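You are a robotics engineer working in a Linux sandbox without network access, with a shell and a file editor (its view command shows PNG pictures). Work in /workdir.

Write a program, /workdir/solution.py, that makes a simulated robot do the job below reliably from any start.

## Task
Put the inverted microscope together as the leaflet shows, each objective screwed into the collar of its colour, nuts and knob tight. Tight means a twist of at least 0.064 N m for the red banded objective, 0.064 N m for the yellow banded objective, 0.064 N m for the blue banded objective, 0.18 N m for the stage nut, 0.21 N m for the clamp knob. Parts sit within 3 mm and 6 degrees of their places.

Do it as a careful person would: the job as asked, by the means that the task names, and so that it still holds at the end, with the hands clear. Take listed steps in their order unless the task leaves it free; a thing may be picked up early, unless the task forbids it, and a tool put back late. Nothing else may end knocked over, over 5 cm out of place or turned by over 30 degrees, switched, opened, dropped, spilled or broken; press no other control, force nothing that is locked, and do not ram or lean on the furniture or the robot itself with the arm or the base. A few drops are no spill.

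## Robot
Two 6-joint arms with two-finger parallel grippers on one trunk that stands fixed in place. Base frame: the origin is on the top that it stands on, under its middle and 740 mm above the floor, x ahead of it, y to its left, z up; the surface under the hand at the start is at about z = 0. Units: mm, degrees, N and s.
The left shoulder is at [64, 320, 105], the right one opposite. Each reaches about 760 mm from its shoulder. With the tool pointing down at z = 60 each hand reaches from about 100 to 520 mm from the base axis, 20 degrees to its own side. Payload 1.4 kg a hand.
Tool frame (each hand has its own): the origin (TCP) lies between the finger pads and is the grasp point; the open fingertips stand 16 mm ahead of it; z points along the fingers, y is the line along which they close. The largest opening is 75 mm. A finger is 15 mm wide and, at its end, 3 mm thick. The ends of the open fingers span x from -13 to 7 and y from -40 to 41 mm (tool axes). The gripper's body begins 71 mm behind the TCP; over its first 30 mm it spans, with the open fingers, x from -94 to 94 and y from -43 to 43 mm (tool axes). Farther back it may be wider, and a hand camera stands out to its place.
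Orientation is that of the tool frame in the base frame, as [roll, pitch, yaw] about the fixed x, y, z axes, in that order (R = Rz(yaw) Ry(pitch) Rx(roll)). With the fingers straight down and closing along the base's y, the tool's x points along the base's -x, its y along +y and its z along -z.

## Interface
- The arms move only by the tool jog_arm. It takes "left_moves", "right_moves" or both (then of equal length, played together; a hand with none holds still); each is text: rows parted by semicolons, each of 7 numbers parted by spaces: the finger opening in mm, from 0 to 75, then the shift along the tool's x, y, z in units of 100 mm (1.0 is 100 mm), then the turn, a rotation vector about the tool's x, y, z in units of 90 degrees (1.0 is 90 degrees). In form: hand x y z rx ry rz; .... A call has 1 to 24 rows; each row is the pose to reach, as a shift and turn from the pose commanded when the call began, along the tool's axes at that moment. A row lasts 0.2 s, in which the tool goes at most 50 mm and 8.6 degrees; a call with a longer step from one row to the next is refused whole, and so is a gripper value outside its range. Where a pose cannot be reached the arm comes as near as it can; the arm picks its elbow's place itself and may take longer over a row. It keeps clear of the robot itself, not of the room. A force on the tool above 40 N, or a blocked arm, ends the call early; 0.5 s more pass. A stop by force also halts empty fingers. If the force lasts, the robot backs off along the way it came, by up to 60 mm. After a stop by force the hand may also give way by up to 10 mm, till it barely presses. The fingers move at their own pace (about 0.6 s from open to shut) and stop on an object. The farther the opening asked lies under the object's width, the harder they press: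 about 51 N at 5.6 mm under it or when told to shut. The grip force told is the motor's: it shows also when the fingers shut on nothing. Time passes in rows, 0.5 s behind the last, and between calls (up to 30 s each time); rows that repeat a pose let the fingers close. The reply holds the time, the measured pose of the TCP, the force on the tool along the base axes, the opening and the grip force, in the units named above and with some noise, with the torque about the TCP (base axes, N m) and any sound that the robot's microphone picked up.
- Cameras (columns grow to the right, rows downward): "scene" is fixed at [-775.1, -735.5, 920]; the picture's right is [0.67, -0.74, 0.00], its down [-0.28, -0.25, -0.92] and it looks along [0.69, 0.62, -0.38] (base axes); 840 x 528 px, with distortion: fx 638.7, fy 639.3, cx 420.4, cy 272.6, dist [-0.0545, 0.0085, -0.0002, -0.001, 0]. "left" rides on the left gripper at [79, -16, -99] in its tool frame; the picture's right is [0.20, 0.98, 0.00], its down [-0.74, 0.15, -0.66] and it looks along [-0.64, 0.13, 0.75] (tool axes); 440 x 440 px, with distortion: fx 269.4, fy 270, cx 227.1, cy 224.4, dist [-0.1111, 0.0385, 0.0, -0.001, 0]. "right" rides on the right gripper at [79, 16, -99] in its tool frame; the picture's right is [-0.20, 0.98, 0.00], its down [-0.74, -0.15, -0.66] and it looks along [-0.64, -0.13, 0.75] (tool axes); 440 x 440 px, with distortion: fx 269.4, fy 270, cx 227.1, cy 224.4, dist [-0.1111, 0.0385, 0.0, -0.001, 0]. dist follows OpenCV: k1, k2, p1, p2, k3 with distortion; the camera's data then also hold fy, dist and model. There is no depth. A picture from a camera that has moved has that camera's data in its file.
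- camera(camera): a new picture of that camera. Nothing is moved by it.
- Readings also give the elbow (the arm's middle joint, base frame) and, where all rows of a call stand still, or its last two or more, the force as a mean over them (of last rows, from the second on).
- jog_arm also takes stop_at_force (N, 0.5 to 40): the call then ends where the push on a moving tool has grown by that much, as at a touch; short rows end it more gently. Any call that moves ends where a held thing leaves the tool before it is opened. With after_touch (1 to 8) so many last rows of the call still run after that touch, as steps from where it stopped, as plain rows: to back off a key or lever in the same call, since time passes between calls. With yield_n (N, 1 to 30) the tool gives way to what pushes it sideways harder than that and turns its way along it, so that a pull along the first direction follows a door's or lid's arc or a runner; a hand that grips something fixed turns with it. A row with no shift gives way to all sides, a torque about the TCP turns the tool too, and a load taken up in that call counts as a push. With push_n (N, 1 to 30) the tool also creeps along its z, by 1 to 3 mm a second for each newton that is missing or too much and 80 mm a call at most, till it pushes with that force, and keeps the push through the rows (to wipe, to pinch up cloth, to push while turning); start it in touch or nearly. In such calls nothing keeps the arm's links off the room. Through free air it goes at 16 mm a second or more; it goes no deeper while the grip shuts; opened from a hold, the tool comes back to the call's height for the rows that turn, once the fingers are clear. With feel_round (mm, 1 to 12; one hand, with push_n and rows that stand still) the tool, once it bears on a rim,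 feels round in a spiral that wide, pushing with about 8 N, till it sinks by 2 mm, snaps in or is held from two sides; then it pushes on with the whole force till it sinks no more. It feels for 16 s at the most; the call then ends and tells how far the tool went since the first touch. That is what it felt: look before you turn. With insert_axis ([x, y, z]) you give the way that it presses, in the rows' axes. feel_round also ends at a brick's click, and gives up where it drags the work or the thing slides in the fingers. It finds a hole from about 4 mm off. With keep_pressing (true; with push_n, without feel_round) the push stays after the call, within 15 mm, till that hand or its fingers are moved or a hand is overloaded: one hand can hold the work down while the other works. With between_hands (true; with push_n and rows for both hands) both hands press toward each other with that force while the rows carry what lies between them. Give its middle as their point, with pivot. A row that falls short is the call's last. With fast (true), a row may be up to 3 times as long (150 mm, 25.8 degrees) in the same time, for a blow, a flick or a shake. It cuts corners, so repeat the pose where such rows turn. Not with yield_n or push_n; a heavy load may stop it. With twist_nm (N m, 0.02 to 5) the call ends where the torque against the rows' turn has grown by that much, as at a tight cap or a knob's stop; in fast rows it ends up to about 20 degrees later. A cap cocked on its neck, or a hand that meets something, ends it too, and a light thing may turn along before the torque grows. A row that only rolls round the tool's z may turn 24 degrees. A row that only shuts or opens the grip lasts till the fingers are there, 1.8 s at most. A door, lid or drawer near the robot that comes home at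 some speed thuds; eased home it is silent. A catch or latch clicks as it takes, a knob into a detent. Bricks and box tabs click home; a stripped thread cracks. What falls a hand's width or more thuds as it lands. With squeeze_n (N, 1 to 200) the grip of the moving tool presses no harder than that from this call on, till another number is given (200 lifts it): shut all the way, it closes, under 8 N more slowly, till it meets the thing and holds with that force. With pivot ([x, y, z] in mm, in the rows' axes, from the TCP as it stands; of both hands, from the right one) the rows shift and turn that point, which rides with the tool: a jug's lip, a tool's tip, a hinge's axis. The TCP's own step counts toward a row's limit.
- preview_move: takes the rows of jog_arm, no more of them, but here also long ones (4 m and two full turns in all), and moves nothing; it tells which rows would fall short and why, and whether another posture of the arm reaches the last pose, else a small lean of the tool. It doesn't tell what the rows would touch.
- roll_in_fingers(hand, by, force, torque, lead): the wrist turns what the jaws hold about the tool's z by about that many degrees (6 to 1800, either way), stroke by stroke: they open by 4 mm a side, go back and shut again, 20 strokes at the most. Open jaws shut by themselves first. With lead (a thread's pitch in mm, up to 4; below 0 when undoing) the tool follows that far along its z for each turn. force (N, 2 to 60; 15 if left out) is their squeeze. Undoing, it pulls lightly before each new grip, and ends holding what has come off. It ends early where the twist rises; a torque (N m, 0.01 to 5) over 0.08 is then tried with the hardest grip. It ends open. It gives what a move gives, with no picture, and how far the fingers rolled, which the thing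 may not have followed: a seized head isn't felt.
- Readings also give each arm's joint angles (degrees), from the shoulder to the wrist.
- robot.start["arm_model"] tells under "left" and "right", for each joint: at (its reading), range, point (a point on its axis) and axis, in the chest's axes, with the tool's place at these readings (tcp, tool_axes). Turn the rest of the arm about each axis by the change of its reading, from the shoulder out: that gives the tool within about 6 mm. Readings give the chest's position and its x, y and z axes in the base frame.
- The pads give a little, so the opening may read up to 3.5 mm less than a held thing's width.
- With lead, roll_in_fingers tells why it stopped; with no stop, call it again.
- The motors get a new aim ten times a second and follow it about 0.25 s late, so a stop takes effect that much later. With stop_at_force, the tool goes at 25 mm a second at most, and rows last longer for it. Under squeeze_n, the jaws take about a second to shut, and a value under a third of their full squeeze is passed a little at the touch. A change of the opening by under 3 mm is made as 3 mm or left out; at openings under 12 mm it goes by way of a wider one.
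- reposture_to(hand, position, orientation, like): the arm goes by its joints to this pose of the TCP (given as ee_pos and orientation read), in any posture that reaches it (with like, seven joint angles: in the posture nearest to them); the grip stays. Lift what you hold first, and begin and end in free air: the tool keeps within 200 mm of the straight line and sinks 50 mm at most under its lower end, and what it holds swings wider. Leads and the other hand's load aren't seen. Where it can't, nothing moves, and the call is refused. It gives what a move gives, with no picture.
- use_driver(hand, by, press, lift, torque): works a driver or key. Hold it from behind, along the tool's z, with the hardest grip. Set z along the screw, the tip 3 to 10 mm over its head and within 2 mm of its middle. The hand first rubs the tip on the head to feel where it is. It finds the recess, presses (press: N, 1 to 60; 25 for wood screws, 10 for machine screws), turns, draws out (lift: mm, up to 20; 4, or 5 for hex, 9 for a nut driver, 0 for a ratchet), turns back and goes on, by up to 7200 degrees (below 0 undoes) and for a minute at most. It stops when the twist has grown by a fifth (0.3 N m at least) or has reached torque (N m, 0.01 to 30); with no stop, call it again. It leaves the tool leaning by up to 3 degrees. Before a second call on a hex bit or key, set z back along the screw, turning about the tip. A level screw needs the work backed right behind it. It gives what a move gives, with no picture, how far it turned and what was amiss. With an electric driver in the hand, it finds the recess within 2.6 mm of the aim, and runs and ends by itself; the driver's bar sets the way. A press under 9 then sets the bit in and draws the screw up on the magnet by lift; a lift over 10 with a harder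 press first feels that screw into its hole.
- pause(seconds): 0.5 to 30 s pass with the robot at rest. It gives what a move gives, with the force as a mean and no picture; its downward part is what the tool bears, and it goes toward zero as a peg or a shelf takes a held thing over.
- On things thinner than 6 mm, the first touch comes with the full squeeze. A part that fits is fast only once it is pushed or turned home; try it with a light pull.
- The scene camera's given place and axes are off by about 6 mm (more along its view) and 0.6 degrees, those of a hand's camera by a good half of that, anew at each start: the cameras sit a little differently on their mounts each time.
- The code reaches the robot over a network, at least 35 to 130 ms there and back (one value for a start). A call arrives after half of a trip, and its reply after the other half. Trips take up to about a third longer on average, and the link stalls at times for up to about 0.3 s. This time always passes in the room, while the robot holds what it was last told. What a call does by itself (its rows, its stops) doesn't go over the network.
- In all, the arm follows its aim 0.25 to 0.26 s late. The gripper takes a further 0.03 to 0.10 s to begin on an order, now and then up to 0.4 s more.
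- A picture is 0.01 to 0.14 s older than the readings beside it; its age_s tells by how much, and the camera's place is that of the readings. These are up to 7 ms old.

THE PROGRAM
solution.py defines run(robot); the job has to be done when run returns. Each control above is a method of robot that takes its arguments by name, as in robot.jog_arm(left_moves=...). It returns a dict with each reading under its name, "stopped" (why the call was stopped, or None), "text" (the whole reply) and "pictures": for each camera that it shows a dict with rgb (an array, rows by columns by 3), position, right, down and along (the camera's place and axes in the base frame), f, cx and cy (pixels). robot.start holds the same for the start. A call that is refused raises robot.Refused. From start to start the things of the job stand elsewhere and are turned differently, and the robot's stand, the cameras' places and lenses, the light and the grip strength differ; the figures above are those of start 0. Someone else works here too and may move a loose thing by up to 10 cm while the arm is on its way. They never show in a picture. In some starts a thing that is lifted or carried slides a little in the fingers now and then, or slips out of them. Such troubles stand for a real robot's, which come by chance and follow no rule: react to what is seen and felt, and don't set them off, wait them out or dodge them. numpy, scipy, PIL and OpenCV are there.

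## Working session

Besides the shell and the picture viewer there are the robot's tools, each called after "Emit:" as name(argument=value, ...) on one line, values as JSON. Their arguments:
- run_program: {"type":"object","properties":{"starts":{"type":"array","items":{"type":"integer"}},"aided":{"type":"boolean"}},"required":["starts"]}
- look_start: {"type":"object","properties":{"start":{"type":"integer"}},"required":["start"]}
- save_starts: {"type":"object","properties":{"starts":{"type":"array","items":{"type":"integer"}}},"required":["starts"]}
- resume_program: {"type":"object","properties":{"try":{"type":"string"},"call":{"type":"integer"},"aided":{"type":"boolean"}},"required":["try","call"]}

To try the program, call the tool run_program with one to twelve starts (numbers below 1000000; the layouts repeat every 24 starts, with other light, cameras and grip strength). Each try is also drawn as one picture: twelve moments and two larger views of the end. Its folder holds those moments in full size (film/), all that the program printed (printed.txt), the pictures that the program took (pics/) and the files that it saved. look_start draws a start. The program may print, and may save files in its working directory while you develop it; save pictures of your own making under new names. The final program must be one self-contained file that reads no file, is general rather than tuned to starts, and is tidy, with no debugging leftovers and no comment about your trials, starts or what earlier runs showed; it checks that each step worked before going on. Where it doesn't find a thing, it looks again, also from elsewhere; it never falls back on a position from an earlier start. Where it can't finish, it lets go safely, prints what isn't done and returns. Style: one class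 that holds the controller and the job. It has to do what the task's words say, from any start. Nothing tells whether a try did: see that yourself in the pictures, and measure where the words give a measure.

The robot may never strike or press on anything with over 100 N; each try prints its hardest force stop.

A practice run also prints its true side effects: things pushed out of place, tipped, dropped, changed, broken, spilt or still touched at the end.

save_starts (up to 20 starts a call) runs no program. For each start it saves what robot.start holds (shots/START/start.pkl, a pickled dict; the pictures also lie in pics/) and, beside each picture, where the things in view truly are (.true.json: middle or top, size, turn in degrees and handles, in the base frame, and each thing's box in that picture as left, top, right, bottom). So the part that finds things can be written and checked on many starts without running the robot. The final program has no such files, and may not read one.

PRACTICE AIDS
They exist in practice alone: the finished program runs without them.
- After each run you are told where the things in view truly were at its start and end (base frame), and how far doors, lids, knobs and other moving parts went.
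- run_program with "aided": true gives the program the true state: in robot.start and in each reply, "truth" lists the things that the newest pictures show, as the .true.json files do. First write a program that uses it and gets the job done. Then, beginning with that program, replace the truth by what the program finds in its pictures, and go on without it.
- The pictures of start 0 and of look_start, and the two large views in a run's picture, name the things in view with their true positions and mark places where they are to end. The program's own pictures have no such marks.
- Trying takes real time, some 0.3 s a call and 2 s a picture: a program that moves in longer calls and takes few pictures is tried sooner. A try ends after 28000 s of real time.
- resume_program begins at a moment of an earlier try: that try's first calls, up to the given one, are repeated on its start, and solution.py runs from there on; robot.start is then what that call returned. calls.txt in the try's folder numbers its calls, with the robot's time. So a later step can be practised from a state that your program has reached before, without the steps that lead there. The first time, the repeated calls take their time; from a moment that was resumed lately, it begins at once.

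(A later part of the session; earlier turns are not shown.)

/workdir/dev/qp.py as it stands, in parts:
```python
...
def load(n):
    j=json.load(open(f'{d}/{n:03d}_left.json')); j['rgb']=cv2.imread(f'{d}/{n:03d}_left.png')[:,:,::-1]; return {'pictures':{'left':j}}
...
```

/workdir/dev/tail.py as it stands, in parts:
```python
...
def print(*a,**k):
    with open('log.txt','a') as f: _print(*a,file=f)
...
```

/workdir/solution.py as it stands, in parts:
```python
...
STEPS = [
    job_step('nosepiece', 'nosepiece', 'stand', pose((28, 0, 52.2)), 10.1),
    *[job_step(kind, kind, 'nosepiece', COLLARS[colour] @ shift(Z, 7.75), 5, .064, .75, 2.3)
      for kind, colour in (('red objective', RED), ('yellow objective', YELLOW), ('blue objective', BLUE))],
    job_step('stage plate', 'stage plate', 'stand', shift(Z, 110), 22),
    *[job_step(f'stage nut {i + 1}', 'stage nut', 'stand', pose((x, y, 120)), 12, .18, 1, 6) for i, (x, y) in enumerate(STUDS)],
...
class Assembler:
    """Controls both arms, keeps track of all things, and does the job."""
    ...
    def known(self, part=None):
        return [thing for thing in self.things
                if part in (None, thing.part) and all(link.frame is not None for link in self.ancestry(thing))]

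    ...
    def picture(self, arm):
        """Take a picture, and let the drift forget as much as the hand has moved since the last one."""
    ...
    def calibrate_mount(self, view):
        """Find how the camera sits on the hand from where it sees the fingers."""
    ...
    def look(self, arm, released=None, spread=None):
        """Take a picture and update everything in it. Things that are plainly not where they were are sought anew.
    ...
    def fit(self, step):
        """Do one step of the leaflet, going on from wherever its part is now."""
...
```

View /workdir/v/l.png

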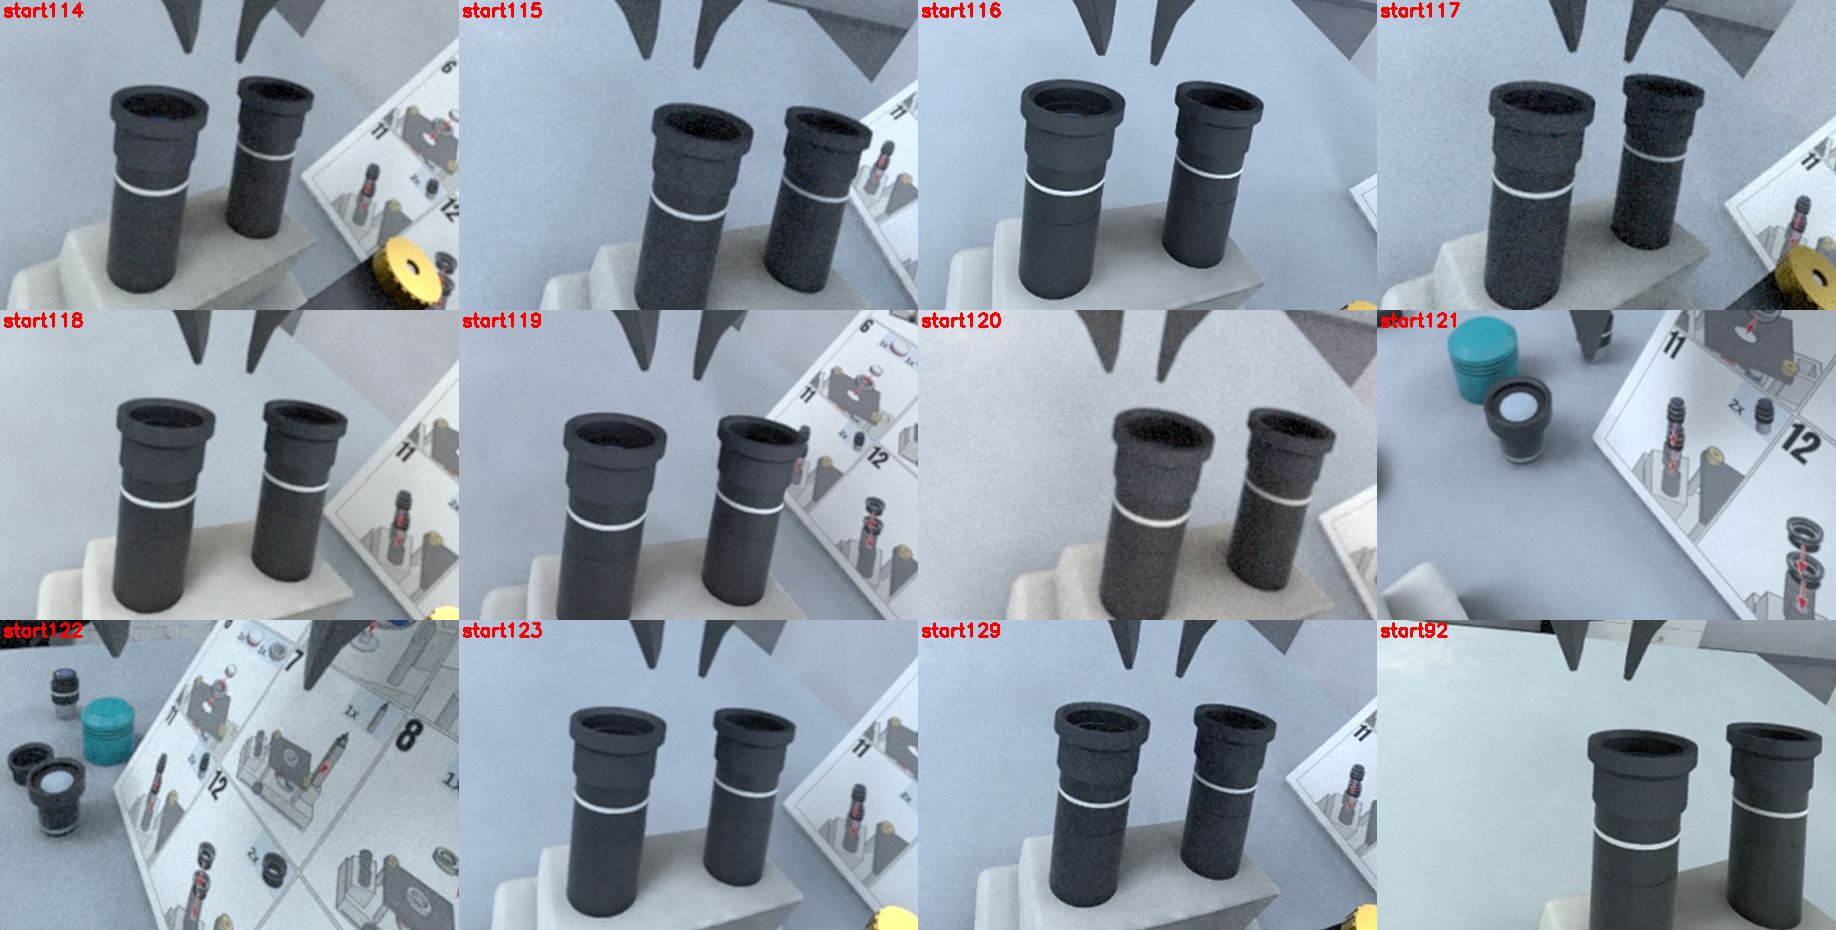

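View /workdir/v/g.png

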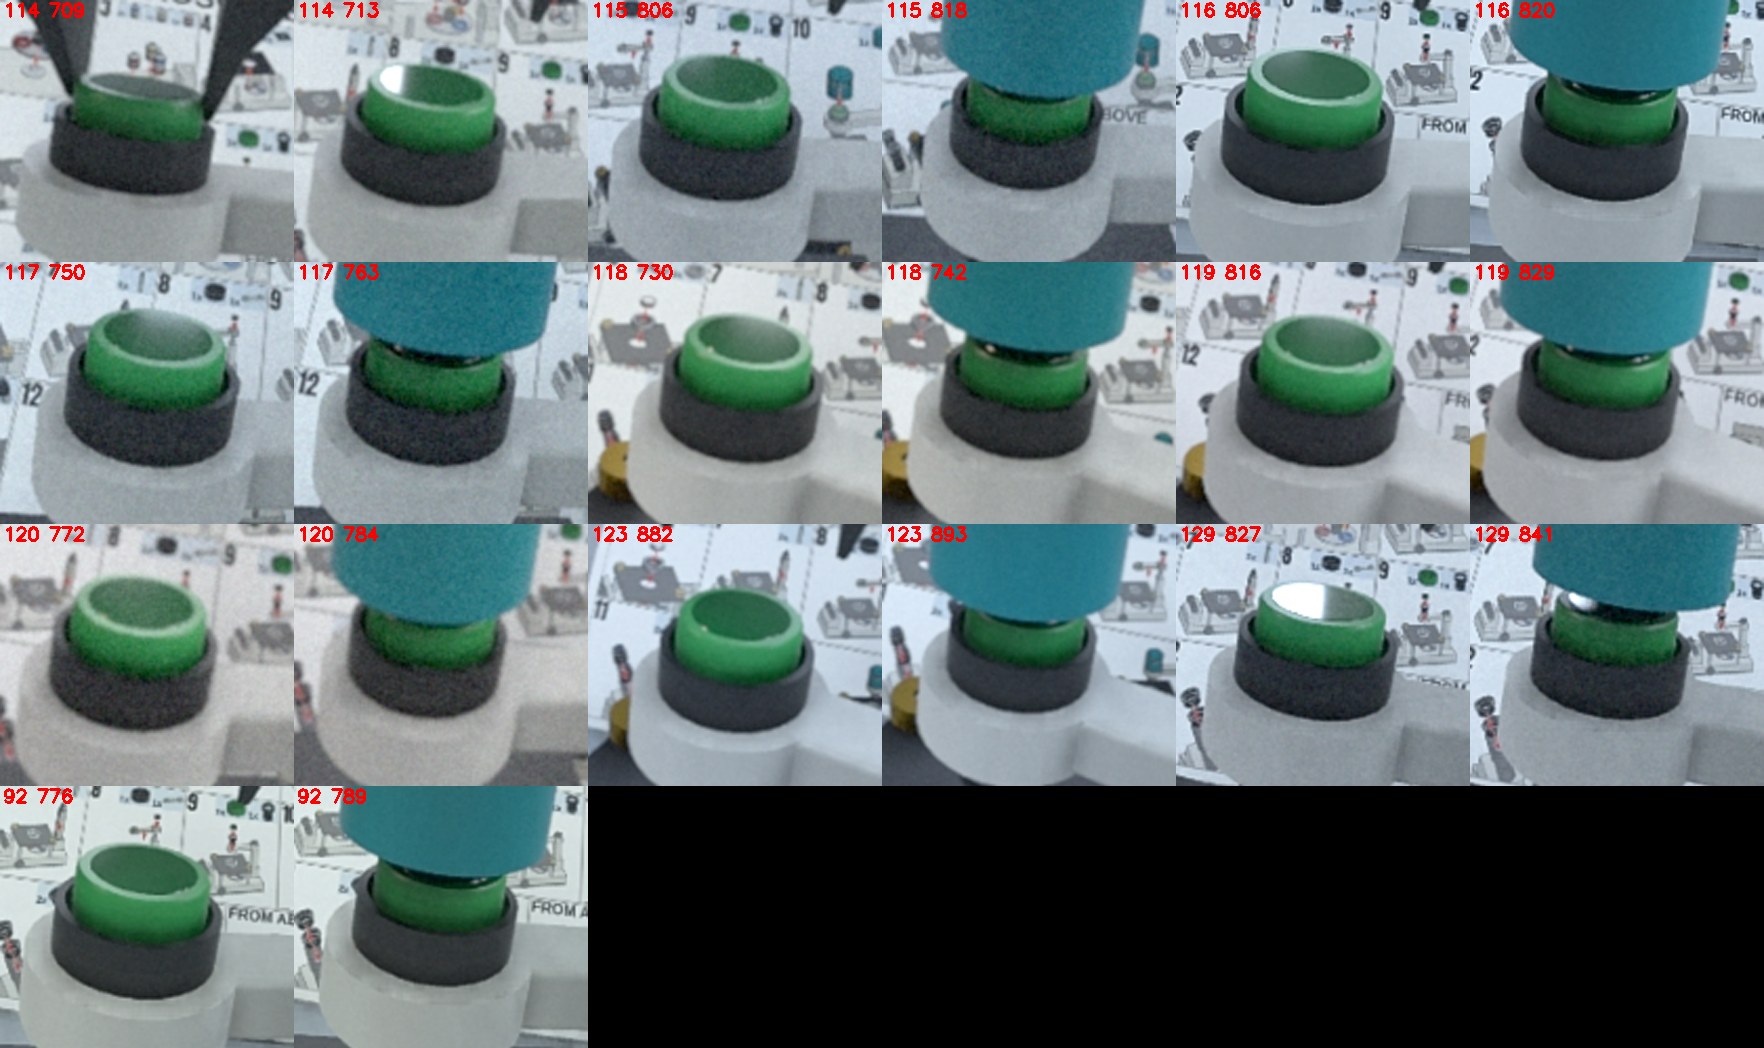

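```bash
cd /workdir; cmp solution.py dev/solution_062.py && timeout 100 python3 - <<'E'
import pickle, json, glob, cv2, solution as S
start = pickle.load(open('shots/121/start.pkl', 'rb')); R = S.Record(start=start, next=start); R.camera = lambda camera: R.next
A = S.Assembler(R); arm = A.arms[0]; arm.view = A.picture(arm); A.calibrate_mount(arm.view); arm.inner = A.picture(arm).open * 1.
for f in [f for f in sorted(glob.glob('runs/059_start121/pics/0*_left.png')) if int(f.split('/')[-1][:3]) > 8][:3]:
    j = json.load(open(f[:-4] + '.json')); j['rgb'] = cv2.imread(f)[:, :, ::-1]; R.next = {'pictures': {'left': j}}; A.look(arm)
print(len(A.known()), 'things found in three pictures')
red = next(t for t in A.things if t.part == 'red objective'); red.frame = None; red.last = S.np.array([250., 499, 17]); red.fell = True
A.unseen[:] = 0; A.explore = lambda: None
try: A.fitted = {'stand': A.known('stand')[0], 'nosepiece': A.known('stand')[0]}; A.fit(S.STEPS[1])
except RuntimeError as e: print(e, '| weights', A.unseen.min().round(2), A.unseen.max().round(2), 'peak at', A.cells[A.unseen.argmax()])
E
```

```text
18 things found in three pictures
the red objective cannot be found | weights 0.2 1.02 peak at [250 500  15]
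```

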